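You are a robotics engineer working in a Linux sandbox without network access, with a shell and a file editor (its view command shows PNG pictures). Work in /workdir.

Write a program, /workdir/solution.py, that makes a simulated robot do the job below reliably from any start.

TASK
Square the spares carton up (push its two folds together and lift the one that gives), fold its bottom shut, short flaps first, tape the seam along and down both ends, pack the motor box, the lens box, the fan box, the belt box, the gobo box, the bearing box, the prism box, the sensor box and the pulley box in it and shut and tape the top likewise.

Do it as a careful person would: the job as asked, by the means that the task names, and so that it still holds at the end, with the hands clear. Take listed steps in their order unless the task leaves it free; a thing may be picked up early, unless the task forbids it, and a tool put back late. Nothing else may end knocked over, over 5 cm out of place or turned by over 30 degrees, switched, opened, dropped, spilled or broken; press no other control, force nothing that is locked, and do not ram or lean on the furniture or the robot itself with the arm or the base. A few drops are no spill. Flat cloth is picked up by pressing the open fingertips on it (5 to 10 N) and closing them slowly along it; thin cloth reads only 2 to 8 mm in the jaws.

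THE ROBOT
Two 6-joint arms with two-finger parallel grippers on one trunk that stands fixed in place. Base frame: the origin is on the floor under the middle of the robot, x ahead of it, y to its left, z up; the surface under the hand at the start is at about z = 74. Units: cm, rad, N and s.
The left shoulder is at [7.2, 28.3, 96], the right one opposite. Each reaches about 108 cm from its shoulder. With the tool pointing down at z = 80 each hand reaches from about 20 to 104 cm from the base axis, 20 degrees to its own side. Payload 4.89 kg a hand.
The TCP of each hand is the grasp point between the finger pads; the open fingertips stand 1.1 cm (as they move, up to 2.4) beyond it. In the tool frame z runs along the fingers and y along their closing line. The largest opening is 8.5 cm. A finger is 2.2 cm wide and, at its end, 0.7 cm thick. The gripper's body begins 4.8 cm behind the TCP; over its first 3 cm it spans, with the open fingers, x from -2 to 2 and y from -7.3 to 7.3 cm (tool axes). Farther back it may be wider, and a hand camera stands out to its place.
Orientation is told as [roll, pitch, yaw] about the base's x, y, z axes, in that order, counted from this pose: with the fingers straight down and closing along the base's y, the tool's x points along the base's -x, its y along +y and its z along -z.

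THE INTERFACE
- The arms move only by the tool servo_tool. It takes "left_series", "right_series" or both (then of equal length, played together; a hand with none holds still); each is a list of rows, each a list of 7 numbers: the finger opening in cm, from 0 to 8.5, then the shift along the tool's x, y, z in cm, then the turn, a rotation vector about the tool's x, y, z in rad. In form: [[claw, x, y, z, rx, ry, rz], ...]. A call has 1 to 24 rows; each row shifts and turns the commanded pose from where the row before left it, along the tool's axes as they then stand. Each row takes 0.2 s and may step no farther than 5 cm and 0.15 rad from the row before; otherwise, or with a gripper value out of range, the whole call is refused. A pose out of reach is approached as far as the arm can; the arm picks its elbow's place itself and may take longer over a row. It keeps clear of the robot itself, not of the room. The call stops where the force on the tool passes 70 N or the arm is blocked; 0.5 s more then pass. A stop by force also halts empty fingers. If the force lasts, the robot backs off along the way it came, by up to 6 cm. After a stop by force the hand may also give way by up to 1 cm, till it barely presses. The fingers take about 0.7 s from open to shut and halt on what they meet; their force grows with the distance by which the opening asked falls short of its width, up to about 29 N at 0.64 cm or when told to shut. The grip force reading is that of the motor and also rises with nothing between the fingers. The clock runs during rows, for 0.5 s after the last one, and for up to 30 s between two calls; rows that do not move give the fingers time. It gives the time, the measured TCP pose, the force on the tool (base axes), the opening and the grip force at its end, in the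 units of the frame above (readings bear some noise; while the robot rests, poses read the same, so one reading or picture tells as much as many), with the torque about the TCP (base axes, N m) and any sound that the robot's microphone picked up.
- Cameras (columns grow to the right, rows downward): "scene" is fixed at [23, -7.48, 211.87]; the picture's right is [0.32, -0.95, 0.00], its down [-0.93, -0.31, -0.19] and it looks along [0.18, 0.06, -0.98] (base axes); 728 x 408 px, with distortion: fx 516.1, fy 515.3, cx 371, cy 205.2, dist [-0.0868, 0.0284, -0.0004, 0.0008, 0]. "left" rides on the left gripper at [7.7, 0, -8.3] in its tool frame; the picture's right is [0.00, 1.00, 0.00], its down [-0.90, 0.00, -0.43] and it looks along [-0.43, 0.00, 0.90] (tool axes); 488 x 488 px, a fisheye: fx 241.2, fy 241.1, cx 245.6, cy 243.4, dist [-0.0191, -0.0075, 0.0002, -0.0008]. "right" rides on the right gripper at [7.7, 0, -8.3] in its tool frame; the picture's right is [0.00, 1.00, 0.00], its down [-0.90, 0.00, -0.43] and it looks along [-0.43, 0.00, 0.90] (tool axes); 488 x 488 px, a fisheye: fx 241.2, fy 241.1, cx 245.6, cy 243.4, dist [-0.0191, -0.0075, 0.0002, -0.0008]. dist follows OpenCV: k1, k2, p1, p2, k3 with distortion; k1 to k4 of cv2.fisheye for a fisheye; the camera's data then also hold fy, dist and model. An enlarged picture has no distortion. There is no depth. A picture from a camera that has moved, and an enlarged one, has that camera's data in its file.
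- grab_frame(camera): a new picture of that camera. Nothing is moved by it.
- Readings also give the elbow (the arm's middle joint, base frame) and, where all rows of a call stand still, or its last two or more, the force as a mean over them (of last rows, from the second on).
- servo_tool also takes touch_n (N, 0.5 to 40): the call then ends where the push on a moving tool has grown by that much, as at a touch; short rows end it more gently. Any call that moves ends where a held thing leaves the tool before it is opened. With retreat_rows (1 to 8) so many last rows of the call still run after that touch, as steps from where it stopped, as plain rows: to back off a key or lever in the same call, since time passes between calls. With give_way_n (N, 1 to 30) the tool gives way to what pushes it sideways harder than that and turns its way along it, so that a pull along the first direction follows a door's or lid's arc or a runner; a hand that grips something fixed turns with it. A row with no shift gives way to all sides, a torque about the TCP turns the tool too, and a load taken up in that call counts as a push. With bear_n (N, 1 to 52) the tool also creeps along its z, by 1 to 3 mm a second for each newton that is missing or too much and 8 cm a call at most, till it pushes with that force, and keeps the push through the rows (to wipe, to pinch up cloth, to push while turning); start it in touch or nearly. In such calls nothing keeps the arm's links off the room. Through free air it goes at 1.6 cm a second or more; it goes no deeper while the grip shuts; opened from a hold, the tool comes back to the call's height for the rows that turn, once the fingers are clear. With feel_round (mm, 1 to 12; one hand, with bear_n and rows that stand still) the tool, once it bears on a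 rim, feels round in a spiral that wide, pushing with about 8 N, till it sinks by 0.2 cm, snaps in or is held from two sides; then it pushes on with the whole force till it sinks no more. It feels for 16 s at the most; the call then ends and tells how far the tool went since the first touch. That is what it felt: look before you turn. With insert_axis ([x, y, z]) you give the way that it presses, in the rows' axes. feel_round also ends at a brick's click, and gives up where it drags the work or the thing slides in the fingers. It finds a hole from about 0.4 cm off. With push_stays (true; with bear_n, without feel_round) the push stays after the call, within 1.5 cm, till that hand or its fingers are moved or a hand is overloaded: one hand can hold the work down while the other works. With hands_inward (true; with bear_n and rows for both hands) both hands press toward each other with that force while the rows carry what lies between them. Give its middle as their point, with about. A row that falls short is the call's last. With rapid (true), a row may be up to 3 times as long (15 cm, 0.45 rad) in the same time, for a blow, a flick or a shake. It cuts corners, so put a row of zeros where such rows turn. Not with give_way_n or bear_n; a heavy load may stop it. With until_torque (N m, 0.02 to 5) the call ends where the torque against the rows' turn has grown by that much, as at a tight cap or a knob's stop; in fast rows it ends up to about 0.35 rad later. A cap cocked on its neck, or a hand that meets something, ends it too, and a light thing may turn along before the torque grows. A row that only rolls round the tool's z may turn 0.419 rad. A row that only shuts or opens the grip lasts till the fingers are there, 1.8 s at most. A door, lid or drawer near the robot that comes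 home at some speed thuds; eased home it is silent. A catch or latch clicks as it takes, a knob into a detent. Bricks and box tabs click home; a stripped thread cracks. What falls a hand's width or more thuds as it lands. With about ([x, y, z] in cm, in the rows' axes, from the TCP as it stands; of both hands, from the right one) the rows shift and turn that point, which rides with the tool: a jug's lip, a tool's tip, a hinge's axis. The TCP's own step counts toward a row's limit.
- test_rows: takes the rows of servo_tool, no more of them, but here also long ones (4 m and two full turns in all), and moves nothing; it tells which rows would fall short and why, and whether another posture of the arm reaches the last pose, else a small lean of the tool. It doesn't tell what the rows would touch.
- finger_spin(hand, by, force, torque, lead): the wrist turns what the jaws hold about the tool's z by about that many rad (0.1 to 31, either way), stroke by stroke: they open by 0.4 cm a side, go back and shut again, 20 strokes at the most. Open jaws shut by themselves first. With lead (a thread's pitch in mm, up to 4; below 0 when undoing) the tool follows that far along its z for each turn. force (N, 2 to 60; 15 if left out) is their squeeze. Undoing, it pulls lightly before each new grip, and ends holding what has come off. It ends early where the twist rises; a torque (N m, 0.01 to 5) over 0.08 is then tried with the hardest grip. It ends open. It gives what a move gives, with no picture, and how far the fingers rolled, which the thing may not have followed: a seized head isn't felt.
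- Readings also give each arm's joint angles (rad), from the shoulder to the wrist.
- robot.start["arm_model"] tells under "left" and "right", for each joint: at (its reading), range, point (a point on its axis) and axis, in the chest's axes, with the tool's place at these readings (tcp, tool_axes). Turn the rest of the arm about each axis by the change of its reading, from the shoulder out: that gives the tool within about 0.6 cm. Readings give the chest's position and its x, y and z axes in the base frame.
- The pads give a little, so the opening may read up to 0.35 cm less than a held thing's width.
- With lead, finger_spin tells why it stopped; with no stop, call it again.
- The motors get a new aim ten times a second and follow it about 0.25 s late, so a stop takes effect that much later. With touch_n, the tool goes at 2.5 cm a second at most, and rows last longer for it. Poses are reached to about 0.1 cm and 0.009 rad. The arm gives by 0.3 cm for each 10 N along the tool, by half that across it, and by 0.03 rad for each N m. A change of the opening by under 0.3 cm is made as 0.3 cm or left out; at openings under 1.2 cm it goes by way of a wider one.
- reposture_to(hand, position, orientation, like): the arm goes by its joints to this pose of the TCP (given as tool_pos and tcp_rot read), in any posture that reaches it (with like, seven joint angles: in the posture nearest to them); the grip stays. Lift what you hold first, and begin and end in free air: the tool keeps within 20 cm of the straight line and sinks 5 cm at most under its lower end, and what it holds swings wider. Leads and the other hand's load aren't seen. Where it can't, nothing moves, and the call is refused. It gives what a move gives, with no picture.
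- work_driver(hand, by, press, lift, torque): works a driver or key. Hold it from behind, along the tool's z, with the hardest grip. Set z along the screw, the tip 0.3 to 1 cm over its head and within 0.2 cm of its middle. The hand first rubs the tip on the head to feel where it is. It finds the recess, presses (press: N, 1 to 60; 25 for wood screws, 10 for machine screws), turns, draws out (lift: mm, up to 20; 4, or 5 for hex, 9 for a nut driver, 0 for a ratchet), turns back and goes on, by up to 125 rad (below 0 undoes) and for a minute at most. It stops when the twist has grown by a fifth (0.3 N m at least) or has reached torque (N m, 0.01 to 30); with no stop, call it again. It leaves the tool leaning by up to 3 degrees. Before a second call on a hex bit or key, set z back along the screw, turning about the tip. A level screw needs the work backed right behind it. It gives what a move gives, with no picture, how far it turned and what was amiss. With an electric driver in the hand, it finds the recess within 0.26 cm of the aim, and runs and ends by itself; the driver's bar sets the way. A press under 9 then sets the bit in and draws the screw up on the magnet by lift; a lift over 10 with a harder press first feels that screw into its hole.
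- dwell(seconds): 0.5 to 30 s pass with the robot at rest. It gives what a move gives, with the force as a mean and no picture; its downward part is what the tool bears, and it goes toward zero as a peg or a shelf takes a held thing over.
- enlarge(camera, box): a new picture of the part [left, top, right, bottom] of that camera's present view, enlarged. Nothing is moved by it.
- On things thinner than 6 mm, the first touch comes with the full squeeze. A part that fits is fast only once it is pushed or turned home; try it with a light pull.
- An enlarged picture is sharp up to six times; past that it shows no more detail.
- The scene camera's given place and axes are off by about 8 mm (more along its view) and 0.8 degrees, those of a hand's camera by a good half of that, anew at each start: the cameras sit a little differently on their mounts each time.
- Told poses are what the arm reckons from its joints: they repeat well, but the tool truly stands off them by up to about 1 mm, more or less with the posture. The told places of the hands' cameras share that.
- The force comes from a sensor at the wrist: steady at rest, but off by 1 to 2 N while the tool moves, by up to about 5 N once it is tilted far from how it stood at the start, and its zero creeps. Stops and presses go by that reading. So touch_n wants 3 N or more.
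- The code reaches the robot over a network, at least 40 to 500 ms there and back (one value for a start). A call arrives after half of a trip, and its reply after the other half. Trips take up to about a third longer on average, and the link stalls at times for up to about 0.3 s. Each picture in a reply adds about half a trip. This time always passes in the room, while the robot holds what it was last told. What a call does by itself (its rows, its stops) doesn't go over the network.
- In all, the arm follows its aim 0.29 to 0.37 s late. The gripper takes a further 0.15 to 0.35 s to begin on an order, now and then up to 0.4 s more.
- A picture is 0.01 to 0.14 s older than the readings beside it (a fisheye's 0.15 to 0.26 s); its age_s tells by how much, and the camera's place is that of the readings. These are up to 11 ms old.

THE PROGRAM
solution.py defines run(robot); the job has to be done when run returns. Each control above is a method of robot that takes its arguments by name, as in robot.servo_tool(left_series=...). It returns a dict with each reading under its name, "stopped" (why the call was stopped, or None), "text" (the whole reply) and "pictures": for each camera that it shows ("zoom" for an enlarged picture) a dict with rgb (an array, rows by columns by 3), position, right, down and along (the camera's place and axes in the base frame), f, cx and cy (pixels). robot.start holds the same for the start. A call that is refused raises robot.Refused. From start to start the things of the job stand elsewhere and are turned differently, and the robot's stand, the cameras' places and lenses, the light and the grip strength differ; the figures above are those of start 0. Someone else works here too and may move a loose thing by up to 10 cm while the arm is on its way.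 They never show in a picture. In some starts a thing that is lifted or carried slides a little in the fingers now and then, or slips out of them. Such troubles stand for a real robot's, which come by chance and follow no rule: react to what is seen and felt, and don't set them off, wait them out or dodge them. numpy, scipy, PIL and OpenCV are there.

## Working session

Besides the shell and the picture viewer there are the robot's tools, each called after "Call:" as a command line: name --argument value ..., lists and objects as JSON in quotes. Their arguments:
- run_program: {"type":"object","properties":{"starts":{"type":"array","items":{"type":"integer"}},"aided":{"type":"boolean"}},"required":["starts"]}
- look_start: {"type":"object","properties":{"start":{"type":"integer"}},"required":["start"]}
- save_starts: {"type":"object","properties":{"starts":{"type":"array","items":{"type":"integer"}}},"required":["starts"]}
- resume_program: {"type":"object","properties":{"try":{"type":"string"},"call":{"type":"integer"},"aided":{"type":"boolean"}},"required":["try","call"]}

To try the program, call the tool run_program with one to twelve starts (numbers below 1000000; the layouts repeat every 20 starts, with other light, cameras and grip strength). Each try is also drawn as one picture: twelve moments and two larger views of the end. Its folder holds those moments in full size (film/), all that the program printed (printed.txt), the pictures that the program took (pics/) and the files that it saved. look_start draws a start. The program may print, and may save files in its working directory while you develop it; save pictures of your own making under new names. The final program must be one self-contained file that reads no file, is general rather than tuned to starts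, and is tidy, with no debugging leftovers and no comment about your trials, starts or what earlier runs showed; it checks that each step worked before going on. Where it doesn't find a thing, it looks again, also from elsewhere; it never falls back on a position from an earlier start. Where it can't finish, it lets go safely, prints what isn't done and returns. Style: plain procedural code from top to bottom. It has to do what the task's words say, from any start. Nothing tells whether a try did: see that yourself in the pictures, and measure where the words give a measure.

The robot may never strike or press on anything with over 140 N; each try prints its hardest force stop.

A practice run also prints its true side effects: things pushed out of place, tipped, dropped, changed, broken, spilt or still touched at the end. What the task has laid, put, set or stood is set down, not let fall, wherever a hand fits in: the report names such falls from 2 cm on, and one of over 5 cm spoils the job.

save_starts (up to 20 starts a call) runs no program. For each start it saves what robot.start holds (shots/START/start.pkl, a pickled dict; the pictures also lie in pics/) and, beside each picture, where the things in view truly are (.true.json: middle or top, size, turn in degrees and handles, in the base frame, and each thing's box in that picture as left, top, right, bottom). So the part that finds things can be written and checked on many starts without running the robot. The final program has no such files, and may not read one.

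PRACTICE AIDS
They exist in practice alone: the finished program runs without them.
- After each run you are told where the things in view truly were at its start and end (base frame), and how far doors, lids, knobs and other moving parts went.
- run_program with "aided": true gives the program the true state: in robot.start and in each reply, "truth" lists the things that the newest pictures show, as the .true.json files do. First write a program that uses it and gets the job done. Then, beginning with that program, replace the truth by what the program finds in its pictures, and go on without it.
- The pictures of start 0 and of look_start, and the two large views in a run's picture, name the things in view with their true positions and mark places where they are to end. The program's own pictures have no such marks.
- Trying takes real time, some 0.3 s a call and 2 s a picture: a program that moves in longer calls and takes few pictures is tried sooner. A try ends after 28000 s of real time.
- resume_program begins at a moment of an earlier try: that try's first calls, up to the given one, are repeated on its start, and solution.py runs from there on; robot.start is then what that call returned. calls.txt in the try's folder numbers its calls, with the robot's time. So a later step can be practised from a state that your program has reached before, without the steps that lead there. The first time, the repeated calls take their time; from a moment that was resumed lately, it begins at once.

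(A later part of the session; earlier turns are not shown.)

```bash
cd /workdir/dev; cat p1.py
```

```text
"""Squares up, tapes, packs and seals the spares carton with two arms."""
import cv2
import numpy as np
from scipy.optimize import least_squares, linear_sum_assignment
from scipy.spatial.transform import Rotation

HANDS = ('left', 'right')
UP = np.array([0.0, 0.0, 1.0])
DOWN = np.diag([-1.0, 1.0, -1.0])        # tool axes with the fingers straight down
S = {}                                   # the robot, its last reading and what is known of the scene

# The carton, in cm: inner length and width, the walls' height, the flaps' depth, the card's thickness.
LENGTH, WIDTH, WALL, FLAP, CARD = 22.0, 15.0, 9.6, 7.5, 0.35
FLAT_LENGTH, TUBE = LENGTH + WIDTH, WALL + 2 * FLAP

# The boxes in the order of packing: size and colour.
BOXES = {
    'motor': ((4.6, 4.6, 3.6), (70, 70, 72)),
    'lens': ((4.2, 4.2, 3.2), (232, 232, 228)),
    'fan': ((4.5, 4.5, 2.4), (75, 130, 205)),
    'belt': ((4.0, 5.2, 2.2), (238, 206, 55)),
    'gobo': ((3.8, 3.8, 2.0), (140, 95, 185)),
    'bearing': ((3.4, 3.4, 2.8), (220, 80, 75)),
    'prism': ((4.0, 4.0, 3.0), (85, 162, 100)),
    'sensor': ((3.2, 5.0, 2.0), (240, 148, 52)),
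    'pulley': ((3.2, 3.2, 2.6), (172, 174, 178)),
}

# The tape gun's own frame has x toward its nose and y toward its roll.
HUB = np.array([3.6, 0.9, 5.4])


class Trouble(Exception):
    """A step did not work and cannot be repaired."""


# ---------------------------------------------------------------- geometry

def vec(*v):
    return np.array(v, float)


def unit(v):
    return np.asarray(v, float) / np.linalg.norm(v)


def rot(axis, deg):
    return Rotation.from_rotvec(unit(axis) * np.radians(deg)).as_matrix()


def wrap(deg, period=360.0):
    return (deg + period / 2) % period - period / 2


def axes(yaw):
    """The level directions along and across a heading."""
    R = rot(UP, yaw)
    return R[:, 0], R[:, 1]


def down(yaw):
    return rot(UP, yaw) @ DOWN


def leaning(out, deg):
    """Tool axes with the camera side facing `out` and the hand leaning that way."""
    t = np.radians(deg)
    z = -out * np.sin(t) - UP * np.cos(t)
    x = out * np.cos(t) - UP * np.sin(t)
    return np.column_stack([x, np.cross(z, x), z])


def turn_between(a, b):
    return Rotation.from_matrix(a.T @ b).as_rotvec()


def above(p, height):
    """The point at that height over the table, over p."""
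    return vec(p[0], p[1], S['table'] + height)


def tip_reach(gap):
    """How far the fingertips stand beyond the TCP at an opening."""
    return float(np.interp(gap, [0, 2, 4, 6, 8.5], [2.4, 2.35, 2.2, 1.85, 1.1]))


# ---------------------------------------------------------------- moving

def call(name, **args):
    reply = getattr(S['robot'], name)(**args)
    if 'left_tool_pos' in reply:
        S['reading'] = reply
    S['heard'] += str(reply.get('heard') or '')
    S['moved'] = name in ('servo_tool', 'reposture_to')
    return reply


def pose(hand):
    r = S['reading']
    return vec(*r[hand + '_tool_pos']), Rotation.from_euler('xyz', r[hand + '_tcp_rot']).as_matrix() @ DOWN


def force(hand):
    return vec(*S['reading'][hand + '_wrist_force'])


def gap(hand):
    return S['reading'][hand + '_finger_gap']


def rest(seconds=0.5):
    call('dwell', seconds=seconds)


def move(left=None, right=None, step=4.0, turn=0.14, **options):
    """Drives the hands together through waypoints (position, axes[, opening]).

    Returns why the move ended early, or None."""
    ways = {h: [w] if isinstance(w, tuple) else w for h, w in zip(HANDS, (left, right)) if w is not None}
    path = {h: [S['aim'][h] + (S['opening'][h],)] for h in ways}
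    for i in range(max(map(len, ways.values()))):
        legs = {h: (path[h][-1], w[min(i, len(w) - 1)]) for h, w in ways.items()}
        n = int(np.ceil(max(max(np.linalg.norm(b[0] - a[0]) / step, np.linalg.norm(turn_between(a[1], b[1])) / turn, 1)
                            for a, b in legs.values())))
        for h, (a, b) in legs.items():
            spin = turn_between(a[1], b[1])
            path[h] += [(a[0] + (b[0] - a[0]) * t, a[1] @ Rotation.from_rotvec(spin * t).as_matrix(),
                         b[2] if len(b) > 2 else a[2]) for t in np.arange(1, n + 1) / n]
    for i in range(0, len(path[h]) - 1, 24):
        series = {}
        for h in ways:
            part = path[h][i:i + 25]
            series[h + '_series'] = [[float(v) for v in (b[2], *a[1].T @ (b[0] - a[0]), *turn_between(a[1], b[1]))]
                                     for a, b in zip(part, part[1:])]
            S['aim'][h], S['opening'][h] = part[-1][:2], part[-1][2]
        why = call('servo_tool', **series, **options)['stopped']
        for h in ways:
            p, R = pose(h)
            slack = 1 + np.linalg.norm(force(h)) / 15
            short = (np.linalg.norm(p - S['aim'][h][0]) > 0.7 * slack
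                     or np.linalg.norm(turn_between(R, S['aim'][h][1])) > 0.05 * slack)
            if why or short or 'bear_n' in options:
                S['aim'][h] = (p, R)
            if short and 'bear_n' not in options:
                why = why or 'the %s hand fell short' % h
        if why:
            return why
    return None


def go(left=None, right=None, **options):
    """A move that has to arrive."""
    why = move(left, right, **options)
    if why:
        raise Trouble('a move was stopped: ' + why)


def shifted(hand, by):
    p, R = S['aim'][hand]
    return p + by, R


def grip(hand, opening):
    move(**{hand: S['aim'][hand] + (opening,)})
```

```bash
cd /workdir/dev; cat p3.py
```

```text
# ---------------------------------------------------------------- looking round

HALVES = {'left': vec(52, 14), 'right': vec(52, -42)}
SURVEY = ((0, -10, 48), (-80, -28, 37), (-80, 22, 37), (0, 25, 33), (0, -12, 30), (80, 22, 37), (80, -28, 37))
SEARCH = ((0, -10, 48), (-80, 22, 42), (0, 22, 42), (80, 22, 42))


def raise_hands(height, hands=HANDS):
    """Straight up, to at least that height over the table."""
    go(**{h: shifted(h, UP * max(S['table'] + height - S['aim'][h][0][2], 0)) for h in hands})


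def stand_by(hand):
    """Takes a hand up and out to its own side."""
    raise_hands(30, [hand])
    go(**{hand: (above(vec(48, 24 if hand == 'left' else -54), 30), DOWN)})


def tour(stops, targets):
    """Each hand's pictures of its target from several sides."""
    raise_hands(32, targets)
    pictures = {h: [] for h in targets}
    for stop in stops:
        move(**{h: viewpoint(above(p, 0), *stop) for h, p in targets.items()})
        for h in targets:
            pictures[h].append(photo(h))
    return pictures


def feel_table(views):
    """Touches the table in the widest bare place."""
    cells = above(MAP_MIDDLE, 0) + MAP
    score = room(table_map(views)[0]) * (np.abs(cells[..., :2] - (50, 14)) < (12, 18)).all(-1)
    spot = cells[np.unravel_index(score.argmax(), score.shape)]
    go(left=[(above(spot, 25), DOWN, 0), (above(spot, 7), DOWN)])
    if not move(left=(above(spot, -1), DOWN), step=0.3, touch_n=4):
        raise Trouble('the table was not felt')
    go(left=shifted('left', UP * 0.5))
    move(left=shifted('left', -UP * 1.2), step=0.05, touch_n=3)
    S['table'] = pose('left')[0][2] - tip_reach(0)
    raise_hands(20, ['left'])


def survey():
    """Calibrates the hands' cameras, feels the table and finds the things on it."""
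    pictures = tour(SURVEY, HALVES)
    for h, middle in HALVES.items():
        S['mount'][h] = mount_error(pictures[h], above(middle, 1))[0]
        outer = level_grid(above(middle + (0, 8 if h == 'left' else -20), 0), 16, 1)
        first = pictures[h][0]
        S['table tone'][h] = np.median(tones(sample(first['rgb'], project(first, outer))), axis=(0, 1))
    views = [prepared(pictures[h][i], h) for i in range(len(SURVEY)) for h in HANDS]
    feel_table(views)
    S['carton'] = find_flat(views, vec(50, -20, -60), 24, 90)
    if S['carton'] is None:
        look_at_flat(vec(50, -20, -60), 24, 90)
    S['gun'] = find_gun(views[1::2], vec(54, -55, 0), 20, 60)
    if S['gun'] is None:
        look_at_gun(vec(54, -55, 0), 20, 60)
    hidden = under(S['carton'], FLAT_LENGTH + 1, TUBE + 1)
    S['boxes'] = find_boxes(views, list(BOXES), hidden)
    S['floor'] = table_map(views)[0] | hidden
    if len(S['boxes']) < len(BOXES):
        search_boxes(list(BOXES), hidden)
    for at, size in S['boxes'].values():
        S['floor'] |= under(at, size[0] + 3, size[1] + 3)


def search_boxes(names, hidden):
    """Looks over the table again for the named boxes."""
    for middle in (HALVES['left'], vec(45, 24), vec(56, 4)):
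        views = [prepared(p, 'left') for p in tour(SEARCH, {'left': middle})['left']]
        found = find_boxes(views, names, hidden)
        S['boxes'].update(found)
        if len(found) == len(names):
            break
    return found


def pair_of_views(middle, attempt):
    """Both hands' views of a point from opposite sides, which differ with the attempt."""
    raise_hands(32)
    lean, distance, swing = ((30, 40, 0), (35, 46, 25), (25, 50, -25))[attempt]
    move(left=viewpoint(middle, swing - 80, lean, distance), right=viewpoint(middle, swing + 80, lean, distance))
    return [view(h) for h in HANDS]


def look_at_flat(guess, reach=12, swing=40):
    for attempt in range(3):
        at = find_flat(pair_of_views(above(guess, 0), attempt), guess, reach, swing)
        if at is not None:
            S['carton'] = at
            return at
    raise Trouble('the flat carton was not found')


def look_at_carton(shapes):
    """Finds the carton near where it was and tells which of the shapes fits it best."""
    for attempt in range(3):
        views = pair_of_views(above(S['carton'], shapes[0][..., 2].max() / 2), attempt)
        fits = [fit_block(views, corners, S['carton'], 12, 30) for corners in shapes]
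        best = int(np.argmax([score for _, score in fits]))
        if fits[best][1] > 0.5:
            S['carton'] = fits[best][0]
            return best
    raise Trouble('the carton was not found as it should stand')


def look_at_gun(guess, reach=12, swing=40):
    raise_hands(26, ['right'])
    for distance in (34, 44, 52):
        views = []
        for yaw, lean in ((70, 15), (0, 0)):
            move(right=viewpoint(above(guess, 3) - 4 * axes(guess[2])[0], guess[2] + yaw, lean, distance))
            views.append(view('right'))
        at = find_gun(views, guess, reach, swing)
        if at is not None:
            S['gun'] = at
            return at
    raise Trouble('the tape gun was not found')


# ---------------------------------------------------------------- handling the boxes

SEAM = -55                               # the heading of the standing carton's seam


def distance_to(points, at, length, width):
    """The level distance from points to a rectangle."""
    return np.linalg.norm(np.maximum(np.abs(own_frame(points, at)[..., :2]) - (length / 2, width / 2), 0), axis=-1)


def tilted(yaw, tilt):
    return leaning(-axes(yaw)[0], tilt)


def holding(base, yaw, tilt, width):
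    """The hand's pose on a box whose underside's middle is at `base`."""
    R = tilted(yaw, tilt)
    return base + UP * (0.5 + 1.1 * abs(R[2, 0])) - R[:, 2] * (tip_reach(width) - 0.5) + UP * 0.5, R


def grasps(name, obstacles):
    """The ways to take a box, best first: heading, width between the jaws, opening."""
    at, size = S['boxes'][name]
    others = [(a, *s[:2]) for n, (a, s) in S['boxes'].items() if n != name] + obstacles
    ways = []
    for quarter in range(4):
        yaw, width = SEAM + wrap(at[2] + 90 * quarter - SEAM), size[1 - quarter % 2]
        tips = placed([(x, y * (width / 2 + 0.5), 0) for x in (-1.3, 0, 1.3) for y in (-1, 1)], (at[0], at[1], yaw))
        clear = min([distance_to(tips, *o).min() for o in others] + [9])
        cost = 8 * max(2 - clear, 0) + (abs(yaw - SEAM) / 90) ** 2
        ways.append((cost, yaw, width, width + np.clip(2 * (clear - 0.7), 1.0, 2.6)))
    return [way[1:] for way in sorted(ways) if abs(way[1] - SEAM) < 140]


def look_at_box(name):
    """Updates a box's pose from right above it; False if it is not there."""
    at, size = S['boxes'][name]
    for yaw, lean in ((SEAM, 0), (0, 15)):
        move(left=viewpoint(above(at, size[2]), yaw, lean, 26))
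        views = [view('left')]
        box = fit_box(views, name, at, 1.6)
        if box and is_box(views, name, *box):
            S['boxes'][name] = box
            return True
    return False


def pick(name, tilt, obstacles, hidden):
    """Takes a box off the table with the left hand; returns its heading and its width in the jaws."""
    for attempt in range(4):
        if name not in S['boxes'] or not look_at_box(name):
            waiting = [n for n in BOXES if n not in S['packed']]
            if name not in search_boxes(waiting, hidden) or not look_at_box(name):
                continue
        at = S['boxes'][name][0]
        for yaw, width, opening in grasps(name, obstacles):
            p, R = holding(above(at, 0), yaw, tilt, width)
            if not move(left=[(p + UP * 14, R, opening), (p + UP * 4.5, R)]):
                break
            raise_hands(20, ['left'])
        else:
            continue
        if not move(left=(p, R), step=0.5, touch_n=6):
            grip('left', 0)
            if abs(gap('left') - width) < 0.6 and not move(left=shifted('left', UP * 4.6), step=1.5):
                return yaw, width
        grip('left', opening)
        raise_hands(20, ['left'])
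    raise Trouble('the %s box could not be taken' % name)


def set_down(base, yaw, tilt, width):
    """Lowers the held box till it stands and lets go; returns the height of its underside."""
    p, R = holding(base, yaw, tilt, width)
    if not move(left=(p + UP * 0.5, R), step=0.5, touch_n=6):
        move(left=(p - UP * 1.2, R), step=0.1, touch_n=3)
    height = base[2] + pose('left')[0][2] - p[2]
    grip('left', width + 1.3)
    return height


def clear_space(busy):
    """Moves the boxes that stand in the busy cells to free places on the left."""
    cells = above(MAP_MIDDLE, 0) + MAP
    handy = (np.abs(cells[..., :2] - (52, 22)) < (17, 18)).all(-1)
    flat = [(S['carton'], FLAT_LENGTH, TUBE)]
    for _ in range(2 * len(BOXES)):
        inside = [n for n, (at, size) in S['boxes'].items() if (under(at, *size[:2]) & busy).any()]
        if not inside:
            return
        name = max(inside, key=lambda n: S['boxes'][n][0][1])
        yaw, width = pick(name, 0, flat, under(S['carton'], FLAT_LENGTH + 1, TUBE + 1))
        at, size = S['boxes'][name]
        free = S['floor'].copy()
        for other, (a, s) in S['boxes'].items():
            free &= ~under(a, *s[:2]) | (other == name)
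        fits = np.minimum(room(free), 6.0) * handy * (room(~busy) > 3.6)
        spot = cells[np.unravel_index((fits - 0.01 * np.linalg.norm(cells - above(at, 0), axis=-1)).argmax(), fits.shape)]
        p, R = holding(spot, SEAM, 0, width)
        move(left=(p + UP * 4.6, R), step=3)
        if gap('left') > width - 1:
            set_down(spot, SEAM, 0, width)
            S['boxes'][name] = (vec(spot[0], spot[1], at[2] + SEAM - yaw), size)
        raise_hands(20, ['left'])
    raise Trouble('the boxes could not be moved out of the way')


# ---------------------------------------------------------------- squaring and turning the carton

def distance_to_gun(points):
    local = own_frame(points, S['gun'])
    parts = [distance_to(points, (*placed([middle], S['gun'])[0, :2], S['gun'][2]), *size)
             for middle, size in (((-8.7, -1.6, 0), (13.4, 2.4)), ((11.5, -3.5, 0), (8, 5.6)))]
    return np.min(parts + [np.linalg.norm(local[..., :2] - HUB[:2], axis=-1) - 5.6], axis=0)


def close_in(poses, half, along, newtons):
    """Brings the hands together till they squeeze with that force; returns half their distance."""
    idle = force('right') - force('left')
    for _ in range(6):
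        move(**poses(half), step=0.35)
        excess = (force('right') - force('left') - idle) @ along / 2 - newtons
        if abs(excess) < 2.5:
            return half
        half += np.clip(excess / 32, -0.35, 0.35)
    return None


def slide_flat(goal):
    """Takes the flat carton by two opposite edges and slides it toward a pose."""
    at = S['carton']
    turn = wrap(goal[2] - at[2])
    quarter = min(range(4), key=lambda k: abs(wrap(at[2] + 90 * k + 90 + np.clip(turn / 2, -15, 15))))
    heading = wrap(at[2] + 90 * quarter)
    turn = np.clip(heading + turn, -138, -50) - heading
    wide = (FLAT_LENGTH, TUBE)[quarter % 2] / 2 + 2.1

    def fingers(middle, turned, half, height, offset):
        along, across = axes(heading + turned)
        p = above(middle, height + tip_reach(0)) + across * offset
        return {'left': (p - along * half, down(heading + turned), 0),
                'right': (p + along * half, down(heading + turned + 180), 0)}

    offset = max(range(-9, 10), key=lambda o: min(distance_to_gun(fingers(at, 0, wide, 0, o)['right'][0]), 4) - 0.1 * abs(o))
    go(**fingers(at, 0, wide, 14, offset))
    go(**fingers(at, 0, wide, 6, offset))
    if not move(**fingers(at, 0, wide, 0.15, offset), step=0.5, touch_n=5):
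        half = close_in(lambda h: fingers(at, 0, h, 0.15, offset), wide - 1.1, axes(heading)[0], 8)
        if half:
            swivel = goal - (min(abs(turn) / 4, 5), 0, 0)
            stops = [fingers(swivel, turn * t, half, 0.15, offset) for t in np.linspace(0, 1, 9)]
            stops += [fingers(goal, turn, h, 0.15, offset) for h in (half, wide)]
            if not move(**{h: [stop[h] for stop in stops] for h in HANDS}, step=1.2, turn=0.06):
                at = vec(goal[0], goal[1], at[2] + turn)
    look_at_flat(at, 16)


def make_room():
    """Brings the flat carton to where both hands can work it, with nothing near."""
    goal = vec(50, -14.5, -82)
    while distance_to_gun(above(goal, 0) - (3, 0, 0)) < 25.5:
        goal[1] += 0.5
    S['bench'] = vec(goal[0], goal[1] - 0.5, SEAM)
    stand_by('right')
    clear_space(MAP_MIDDLE[1] + MAP[..., 1] < goal[1] + 25.5)
    look_at_flat(S['carton'])
    for _ in range(6):
        if np.linalg.norm((S['carton'] - goal)[:2]) < 2.5 and abs(wrap(S['carton'][2] - goal[2])) < 5:
            return
        slide_flat(goal)
    raise Trouble('the flat carton could not be brought to the middle')


def push_folds(newtons, height):
    """Pushes the flat carton's folds together, lifts the right one and leads it well past square.

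    The right hand's outer fingertip pushes at that height; its inner one later caps the fold."""
    yaw = S['carton'][2]
    along, across = axes(yaw)
    origin = above(S['carton'], 0) - along * (FLAT_LENGTH / 2 + 1)
    straddling = rot(across, 10) @ down(yaw + 90)

    def stop(s, z, tilt=0):
        R = rot(across, -tilt)
        return origin + along * s + UP * z + R @ (2.4 * UP - 1.1 * along), R @ down(yaw), 0

    def pusher(s, z):
        return origin + along * s + UP * z + straddling @ vec(0, 4.25, -1.1), straddling, 8.5

    def raised(deg):
        c, s = np.cos(np.radians(deg)), np.sin(np.radians(deg))
        z = WIDTH * s + np.interp(deg, [20, 40, 90, 105, 115], [height - 0.52, -0.28, -0.28, -0.48, -0.78])
        x = np.interp(deg, [40, 80], [WIDTH * c + CARD * s, ((z - CARD) * c + CARD) / s])
        x -= np.interp(deg, [10, 20, 40, 90, 110], [squeeze, 0.55 * squeeze, 0.8, 0.4, 0.3])
        tilt, low = (np.interp(deg, [40, 70, 90, 110], values) for values in ([0, 15, 30, 48], [0.15, 0.75, 2.2, 5.0]))
        wall = np.interp(deg, [40, 70], [-CARD * s, ((low - CARD) * c - CARD) / s])
        return stop(wall, low, tilt), pusher(LENGTH + x, z)

    def lift(*angles):
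        left, right = zip(*map(raised, angles))
        return move(left=list(left), right=list(right), step=0.5, turn=0.06)

    start = FLAT_LENGTH + 2.4
    go(left=[stop(0, z) for z in (14, 2)], right=[pusher(start, z) for z in (14, 2)])
    if move(left=stop(0, 0.15), right=pusher(start, height), step=0.3, touch_n=6):
        return
    if not move(right=pusher(FLAT_LENGTH - 2, height), step=0.25, touch_n=10):
        return
    for _ in range(5):
        missing = newtons - force('right') @ along
        if missing > 3:
            move(right=shifted('right', -along * min(1.2, missing / 17)), step=0.4)
    squeeze = (pusher(FLAT_LENGTH, height)[0] - S['aim']['right'][0]) @ along
    if squeeze > 4.5 or lift(5, 10) or lift(15, 20, 30) or force('right') @ along > 27:
        move(right=[pusher(FLAT_LENGTH - 0.5, 2), pusher(start, 1)], step=0.5)
        return
    lift(*range(40, 111, 10))
    go(left=[shifted('left', -along * 3 + UP * 2), shifted('left', -along * 12 + UP * 12)])
    move(right=[raised(deg)[1] for deg in (*range(115, 131, 5), 134, *range(130, 64, -5))], step=0.9)
    go(right=shifted('right', along * 2 + UP * 6))


def lying(deg):
    """The corners of the tube on its side, with its short walls raised by an angle."""
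    corners = block(LENGTH + 2 * CARD, TUBE, 0, (WIDTH + 2 * CARD) * np.sin(np.radians(deg)))
    corners[..., 0] += WIDTH / 2 * np.cos(np.radians(deg)) * vec(-1, 1)
    return corners


def square_up():
    for newtons, height in ((42, 0.6), (50, 0.75), (55, 0.45), (55, 0.6)):
        push_folds(newtons, height)
        if look_at_carton([lying(deg) for deg in (75, 90, 60, 40, 20, 4)]) < 3:
            return
    raise Trouble('the carton could not be squared up')


def clamping(middle, yaw, half, spin):
    """Both hands' poses with their fingertips on the carton's end walls."""
    along = axes(yaw)[0]
    poses = {}
    for hand, out in zip(HANDS, (-along, along)):
        R = rot(along, spin) @ leaning(out, 45)
        poses[hand] = (middle + out * half + R @ vec(1.1, 0, -2.0), R, 6.0)
    return poses


def carry(start, end, *ways, **options):
    """Moves the clamping hands through (middle, yaw, half, spin) states, whatever the carton does."""
    for _ in range(4):
        poses = [clamping(*[a + (b - a) * t for a, b in zip(start, end)]) for t in np.linspace(0, 1, 5)[1:]]
        why = move(**{h: [p[h] for p in poses] for h in HANDS}, **options)
        if not why or 'held thing' not in why:
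            return why
        start = end


def turn_carton(grip_height, offset, new_height, quarter=True):
    """Clamps the carton by its end walls, rolls it a quarter turn away and stands it on the bench place.

    The walls' middle is `offset` across from the carton's place, at the given heights before and after."""
    yaw, spin = S['carton'][2], 45 * quarter
    middle = above(S['carton'], grip_height) + axes(yaw)[1] * offset
    go(**clamping(middle + UP * 16, yaw, 17, spin))
    go(**clamping(middle, yaw, 15, spin))
    half = close_in(lambda h: clamping(middle, yaw, h, spin), 10.9, axes(yaw)[0], 14)
    if not half:
        raise Trouble('the carton could not be clamped')
    high = 16.5 if quarter else grip_height + 1
    states = [(middle, yaw, half, spin), (above(middle, high), yaw, half, spin),
              (above(S['bench'], high), SEAM, half, -spin), (above(S['bench'], new_height + 1), SEAM, half, -spin)]
    for start, end in zip(states, states[1:]):
        carry(start, end, step=1.5, turn=0.08)
    move(**clamping(above(S['bench'], new_height - 1), SEAM, half, -spin), step=0.15, touch_n=4)
    middle = above(S['bench'], new_height)
    middle[2] += S['aim']['left'][0][2] - clamping(middle, SEAM, half, -spin)['left'][0][2]
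    move(**clamping(middle, SEAM, 14, -spin), step=0.6)
    go(**clamping(middle + UP * 16, SEAM, 17, -spin))
    go(**clamping(above(middle, 32), SEAM, 17, 0))
    S['carton'] = S['bench'].copy()
```

```bash
cd /workdir/dev; cat p2.py
```

```text
# ---------------------------------------------------------------- cameras

LENS = vec(7.7, 0, -8.3)                 # a hand's camera in its tool frame
CLEAR_ROWS = 0.58                        # the share of a hand's picture above its fingers
MAP_MIDDLE, MAP_PER_CM = vec(55, -15), 3
MAP = np.stack(np.meshgrid(np.arange(-40, 40, 1 / MAP_PER_CM), np.arange(-65, 65, 1 / MAP_PER_CM), [0.0],
                           indexing='ij'), -1)[:, :, 0]


def corrected(picture, error):
    """The picture with its camera shifted and turned in the camera's own axes."""
    C = np.column_stack([picture['right'], picture['down'], picture['along']])
    turned = C @ Rotation.from_rotvec(np.radians(error[3:])).as_matrix()
    return dict(picture, position=picture['position'] + C @ error[:3],
                right=turned[:, 0], down=turned[:, 1], along=turned[:, 2])


def project(picture, points):
    d = np.asarray(points, float) - picture['position']
    x, y, z = d @ picture['right'], d @ picture['down'], d @ picture['along']
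    r = np.hypot(x, y) + 1e-9
    t = np.arctan2(r, z)
    s = t * np.polyval([*picture['dist'][::-1], 1], np.minimum(t * t, 1.5)) / r
    return np.stack([picture['cx'] + picture['f'] * x * s, picture['cy'] + picture['fy'] * y * s], -1)


def rays(picture, pixels):
    u, v = (pixels[..., 0] - picture['cx']) / picture['f'], (pixels[..., 1] - picture['cy']) / picture['fy']
    t = r = np.hypot(u, v) + 1e-9
    for _ in range(6):
        t = r / np.polyval([*picture['dist'][::-1], 1], t * t)
    local = np.stack([u / r * np.sin(t), v / r * np.sin(t), np.cos(t)], -1)
    return local @ np.array([picture['right'], picture['down'], picture['along']])


def in_view(picture, pixels):
    rows, cols = picture['rgb'].shape[:2]
    return ((np.hypot(pixels[..., 0] - cols / 2, pixels[..., 1] - rows / 2) < 0.47 * cols)
            & (pixels[..., 1] < CLEAR_ROWS * rows))


def sample(image, pixels):
    """The image's values at any array of pixel positions."""
    flat = pixels.reshape(-1, 2).astype(np.float32)
    padded = np.resize(flat, (-(-len(flat) // 1000), 1000, 2))
    values = cv2.remap(image, padded, None, cv2.INTER_LINEAR, borderMode=cv2.BORDER_REPLICATE)
    return values.reshape(-1, *image.shape[2:])[:len(flat)].reshape(*pixels.shape[:-1], *image.shape[2:])


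def level_grid(centre, half, per_cm):
    """Points of a level square; rows run along x and columns along y."""
    k = np.arange(-half * per_cm, half * per_cm + 1) / per_cm
    return centre + np.stack([*np.meshgrid(k, k, indexing='ij'), np.zeros((len(k), len(k)))], -1)


def mount_error(pictures, centre):
    """The camera's error on its mount, from marks that several views share."""
    grid = level_grid(centre, 32, 8)
    sift = cv2.SIFT_create(nfeatures=1200, contrastThreshold=0.012)
    marks = []
    for p in pictures:
        pixels = project(p, grid)
        grey = cv2.cvtColor(sample(p['rgb'], pixels), cv2.COLOR_RGB2GRAY)
        keys, codes = sift.detectAndCompute(grey, in_view(p, pixels).astype(np.uint8))
        at = sample(grid.astype(np.float32), np.array([k.pt for k in keys]) - 0.25)
        marks.append((at, project(p, at), codes))
    pairs = []
    for i in range(len(pictures)):
        for j in range(i):
            (a, pa, ca), (b, pb, cb) = marks[i], marks[j]
            near = np.linalg.norm(a[:, None] - b, axis=-1) < 7
            unlike = np.where(near, (ca ** 2).sum(1)[:, None] + (cb ** 2).sum(1) - 2 * ca @ cb.T, 1e6)
            best = unlike.argmin(1)
            two = np.sort(unlike, axis=1)[:, :2]
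            sure = (two[:, 0] < np.minimum(0.55 * two[:, 1], 6e4)) & (unlike.argmin(0)[best] == np.arange(len(a)))
            pairs.append((i, j, pa[sure], pb[best[sure]]))

    def misses(error):
        views = [corrected(p, error) for p in pictures]
        out = []
        for i, j, pa, pb in pairs:
            normal = np.cross(rays(views[i], pa), rays(views[j], pb))
            out.append(normal @ (views[i]['position'] - views[j]['position']) / np.linalg.norm(normal, axis=1))
        return np.concatenate(out)

    error = np.zeros(6)
    for scale in (0.5, 0.15, 0.06):
        error = least_squares(lambda e: np.r_[misses(e), np.repeat(0.04 * e, 12)], error, loss='cauchy', f_scale=scale).x
    return error, int((np.abs(misses(error)) < 0.1).sum())


def tones(rgb):
    """Log ratios red/green and blue/green, which shadows hardly change."""
    logs = np.log(np.asarray(rgb, np.float32) + 8)
    return logs[..., [0, 2]] - logs[..., 1:2]


def ramp(values, zero, one):
    return np.clip((values - zero) / (one - zero), 0, 1).astype(np.float32)


def prepared(picture, hand):
    """The picture with its true pose and with maps of bare table, cardboard and red."""
    smooth = cv2.GaussianBlur(picture['rgb'].astype(np.float32), (0, 0), 0.6)
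    red, blue = np.moveaxis(tones(smooth), -1, 0)
    table_red, table_blue = S['table tone'][hand]
    blue = blue - table_blue
    return dict(corrected(picture, S['mount'][hand]), smooth=smooth,
                bare=ramp(red / table_red, 0.4, 0.7) * ramp(np.abs(blue), 0.17, 0.09),
                card=ramp(red - blue, 0.6 * table_red + 0.05, 0.3),
                red=ramp(red + blue, 0.15, 0.55))


def photo(hand):
    if S['moved']:
        rest()
    return call('grab_frame', camera=hand)['pictures'][hand]


def view(hand):
    return prepared(photo(hand), hand)


def viewpoint(at, yaw, lean, distance):
    """The hand's pose that has its camera that far from a point and the point clear of the fingers."""
    R = leaning(-axes(yaw)[0], lean)
    return at - R[:, 2] * distance - R @ LENS, R


# ---------------------------------------------------------------- finding things

def placed(points, poses):
    """Points of a thing's own frame (z over the table) for each of its poses (x, y, yaw)."""
    poses = np.asarray(poses, float)[..., None, :]
    c, s = np.cos(np.radians(poses[..., 2])), np.sin(np.radians(poses[..., 2]))
    x, y, z = np.asarray(points, float).T
    return np.stack([poses[..., 0] + c * x - s * y, poses[..., 1] + s * x + c * y, S['table'] + z + 0 * c], -1)


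def own_frame(points, at):
    """The inverse of `placed`, for one pose."""
    return (points - above(at, 0)) @ rot(UP, at[2])


def contrasts(views, layer, outlines, poses, offset):
    """For each pose, the mean step of a map from just inside the outlines to just outside."""
    total, count = 0, 0
    for v, (points, normals) in zip(views, outlines):
        inner, outer = (project(v, placed(points + side * offset * normals, poses)) for side in (-1, 1))
        contrast = sample(v[layer], inner) - sample(v[layer], outer)
        if contrast.ndim == 3:
            contrast = np.tanh(np.linalg.norm(contrast, axis=-1) / 60)
        seen = in_view(v, inner) & in_view(v, outer)
        total, count = total + (contrast * seen).sum(1), count + seen.sum(1)
    return total / np.maximum(count, max(0.6 * count.max(), 1))


def fit(views, layer, outlines, guess, reach, swing, coarsest=2.0):
    """The pose whose outlines best part a map's inside from its outside, and that contrast.

    Each view has an outline of points and outward normals in the thing's own frame."""
    radius = max(np.linalg.norm(points[:, :2], axis=1).max() for points, _ in outlines)
    step, best = min(coarsest, reach / 3), np.array(guess, float)
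    while step > 0.035:
        turn = min(np.degrees(step / radius), swing / 2)
        moves = np.arange(-round(reach / step), round(reach / step) + 1) * step
        turns = np.arange(-round(swing / turn), round(swing / turn) + 1) * turn
        poses = best + np.stack(np.meshgrid(moves, moves, turns), -1).reshape(-1, 3)
        best = poses[contrasts(views, layer, outlines, poses, max(0.75 * step, 0.2)).argmax()]
        reach, swing, step = 1.5 * step, 1.5 * turn, step / 2
    return best, float(contrasts(views, layer, outlines, best[None], np.clip(radius / 20, 0.3, 0.7))[0])


def edge(a, b, normal, count):
    t = np.linspace(0.08, 0.92, count)[:, None]
    return vec(*a) * (1 - t) + vec(*b) * t, np.tile(unit(normal), (count, 1))


def joined(edges):
    return tuple(np.concatenate(part) for part in zip(*edges))


def rectangle(length, width, z, count=6):
    x, y = length / 2, width / 2
    return joined([edge((s * x, -y, z), (s * x, y, z), (s, 0, 0), count) for s in (-1, 1)]
                  + [edge((-x, s * y, z), (x, s * y, z), (0, s, 0), count) for s in (-1, 1)])


def silhouette(v, at, corners, count=7):
    """The outline of a block's eight corners (indexed [x][y][z]) as a view shows it."""
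    eye, middle = own_frame(v['position'], at), corners.mean((0, 1, 2))
    edges = []
    for axis in range(3):
        for a, b in np.moveaxis(corners, axis, 2).reshape(4, 2, 3):
            normal = unit(np.cross(b - a, a - eye))
            normal *= np.sign(normal @ (a - middle))
            if ((corners - a) @ normal).max() < 1e-3:
                edges.append(edge(a, b, normal, count))
    return joined(edges)


def block(length, width, low, high):
    return np.array([[[(x, y, z) for z in (low, high)] for y in (-width / 2, width / 2)]
                     for x in (-length / 2, length / 2)])


def fit_block(views, corners, guess, reach, swing):
    """The pose of a cardboard block of the given corners, and how well it fits."""
    for span, turn in ((reach, swing), (1.2, 4)):
        guess, score = fit(views, 'card', [silhouette(v, guess, corners) for v in views], guess, span, turn)
    return guess, score


def find_flat(views, guess, reach, swing):
    """The flat carton's middle, headed toward the end where its long wall lies on top."""
    at, _ = fit(views[:2], 'card', [rectangle(FLAT_LENGTH, TUBE, 0.8)] * 2, guess, reach, swing)
    corners = block(FLAT_LENGTH, TUBE, 0.0, 1.0)
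    at, score = fit(views, 'card', [silhouette(v, at, corners) for v in views], at, 1.2, 4)
    S['score'] = score
    if score < 0.4:
        return None
    darkness = []
    for side in (-1, 1):
        slots = np.array([(side * 3.5 + dx, y, 1.0) for y in (-11, -9, -7, 7, 9, 11) for dx in np.linspace(-1, 1, 17)])
        pixels = [project(v, placed(slots, at)).reshape(6, 17, 2) for v in views]
        lines = np.concatenate([sample(v['smooth'], p)[..., 0][in_view(v, p).all(1)] for v, p in zip(views, pixels)])
        darkness.append(np.mean(1 - lines.min(1) / lines.max(1)))
    return vec(at[0], at[1], wrap(at[2] + 180 * np.argmax(darkness)))


def find_gun(views, guess, reach, swing):
    """The pose of the tape gun as it lies on its side, from its red hub and handle."""
    round_it = np.array([axes(a)[0] for a in range(0, 360, 24)])
    hub = (HUB + 3.7 * round_it, round_it)
    handle = [edge((-15, -1.6 + 1.2 * s, 3.4), (-3, -1.6 + 1.2 * s, 3.4), (0, s, 0), 8) for s in (-1, 1)]
    at, _ = fit(views[:2], 'red', [joined([hub] + handle)] * 2, guess, reach, swing, 1.3)
    corners = block(12.8, 2.1, 1.4, 4.4) + (-8.7, -1.6, 0)
    outlines = []
    for v in views:
        points, normals = silhouette(v, at, corners, 8)
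        outlines.append(joined([hub, (points[points[:, 0] < -3], normals[points[:, 0] < -3])]))
    at, score = fit(views, 'red', outlines, at, 1.2, 6)
    S['score'] = score
    return at if score > 0.35 else None


def table_map(views):
    """For each cell of the map, whether some view shows bare table there, and how many views hold it."""
    cells = above(MAP_MIDDLE, 0.8) + MAP
    bare, seen = np.zeros((2, *MAP.shape[:2]), int)
    for v in views:
        pixels, d = project(v, cells), cells - v['position']
        good = in_view(v, pixels) & (np.hypot(d[..., 0], d[..., 1]) < -1.5 * d[..., 2])
        bare += good & (sample(v['bare'], pixels) > 0.6)
        seen += good
    return bare > 0.2 * seen, seen


def room(mask):
    """The distance in cm from each cell to the edge of a mask."""
    return cv2.distanceTransform(mask.astype(np.uint8), cv2.DIST_L2, 5) / MAP_PER_CM


def under(at, length, width):
    """The map's cells under a rectangle."""
    local = np.abs(own_frame(above(MAP_MIDDLE, 0) + MAP, at))
    return (local[..., 0] < length / 2) & (local[..., 1] < width / 2)


def colour_at(views, points):
    """The mean colour of the points in the views that have the least glare there."""
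    colours = np.array([np.median(sample(v['smooth'], p), axis=0)
                        for v in views for p in [project(v, points)] if in_view(v, p).all()])
    if not len(colours):
        return None
    return colours[np.argsort(colours.min(1))[:(len(colours) + 1) // 2]].mean(0)


def colour_gap(colour, name):
    """How far a colour is from a box's, under some light and glare."""
    light, glare = np.meshgrid(np.geomspace(0.5, 2, 15), np.linspace(0, 0.15, 7))
    tried = 255 * np.minimum(light[..., None] * ((vec(*BOXES[name][1]) / 255) ** 2.2 + glare[..., None]), 1) ** (1 / 2.2)
    return float((np.linalg.norm(tried - colour, axis=-1) + 80 * glare + 12 * np.abs(np.log(light))).min())


def is_box(views, name, at, size, base=0.0):
    """Whether the colour of the face there is like the named box's."""
    colour = colour_at(views, level_grid(above(at, base + size[2]), 1.2, 2.5).reshape(-1, 3))
    return colour is not None and colour_gap(colour, name) < min(colour_gap(colour, n) for n in BOXES) + 30


def find_boxes(views, names, hidden):
    """Where the named boxes stand on the table, outside the hidden cells: name -> (pose, size)."""
    bare, seen = table_map(views)
    taken = ~bare & ~hidden
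    depth = room(taken)
    wide = room(depth < 4.2) < 5.5
    depth[wide | (seen < 1)] = 0
    spots = []
    while depth.max() > 1.1 and len(spots) < 20:
        cell = np.unravel_index(depth.argmax(), depth.shape)
        centre, radius = above(MAP_MIDDLE, 2.4) + MAP[cell], depth[cell]
        depth[np.linalg.norm(MAP - MAP[cell], axis=-1) < radius + 1.4] = 0
        colour = colour_at(views, level_grid(centre, 1.2, 2.5).reshape(-1, 3))
        if colour is not None:
            spots.append((centre, radius, colour))
    if not spots:
        return {}
    cost = np.array([[colour_gap(colour, n) + 25 * abs(radius - 0.15 - min(BOXES[n][0][:2]) / 2)
                      for _, radius, colour in spots] for n in names])
    found = {}
    for i, j in zip(*linear_sum_assignment(np.minimum(cost, 110))):
        steepest = sorted(views, key=lambda v: unit(spots[j][0] - v['position'])[2])
        close = [v for v in steepest if in_view(v, project(v, spots[j][0]))][:3]
        box = fit_box(close, names[i], spots[j][0], 1.0)
        if cost[i, j] < 110 and box:
            found[names[i]] = box
    return found


def fit_box(views, name, near, reach, base=0.0):
    """A box's pose and its size as it stands, from the edges of its upper face."""
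    w, d, h = BOXES[name][0]
    fits = [(*fit(views, 'smooth', [rectangle(size[0], size[1], base + size[2])] * len(views),
                  vec(near[0], near[1], 0), reach, 45 if size[0] == size[1] else 90, 0.4), size)
            for size in sorted({(w, d, h), (w, h, d), (d, h, w)})]
    at, score, size = max(fits, key=lambda f: f[1] + 0.08 * (f[2] == (w, d, h)))
    return (at, size) if score > 0.5 else None
```

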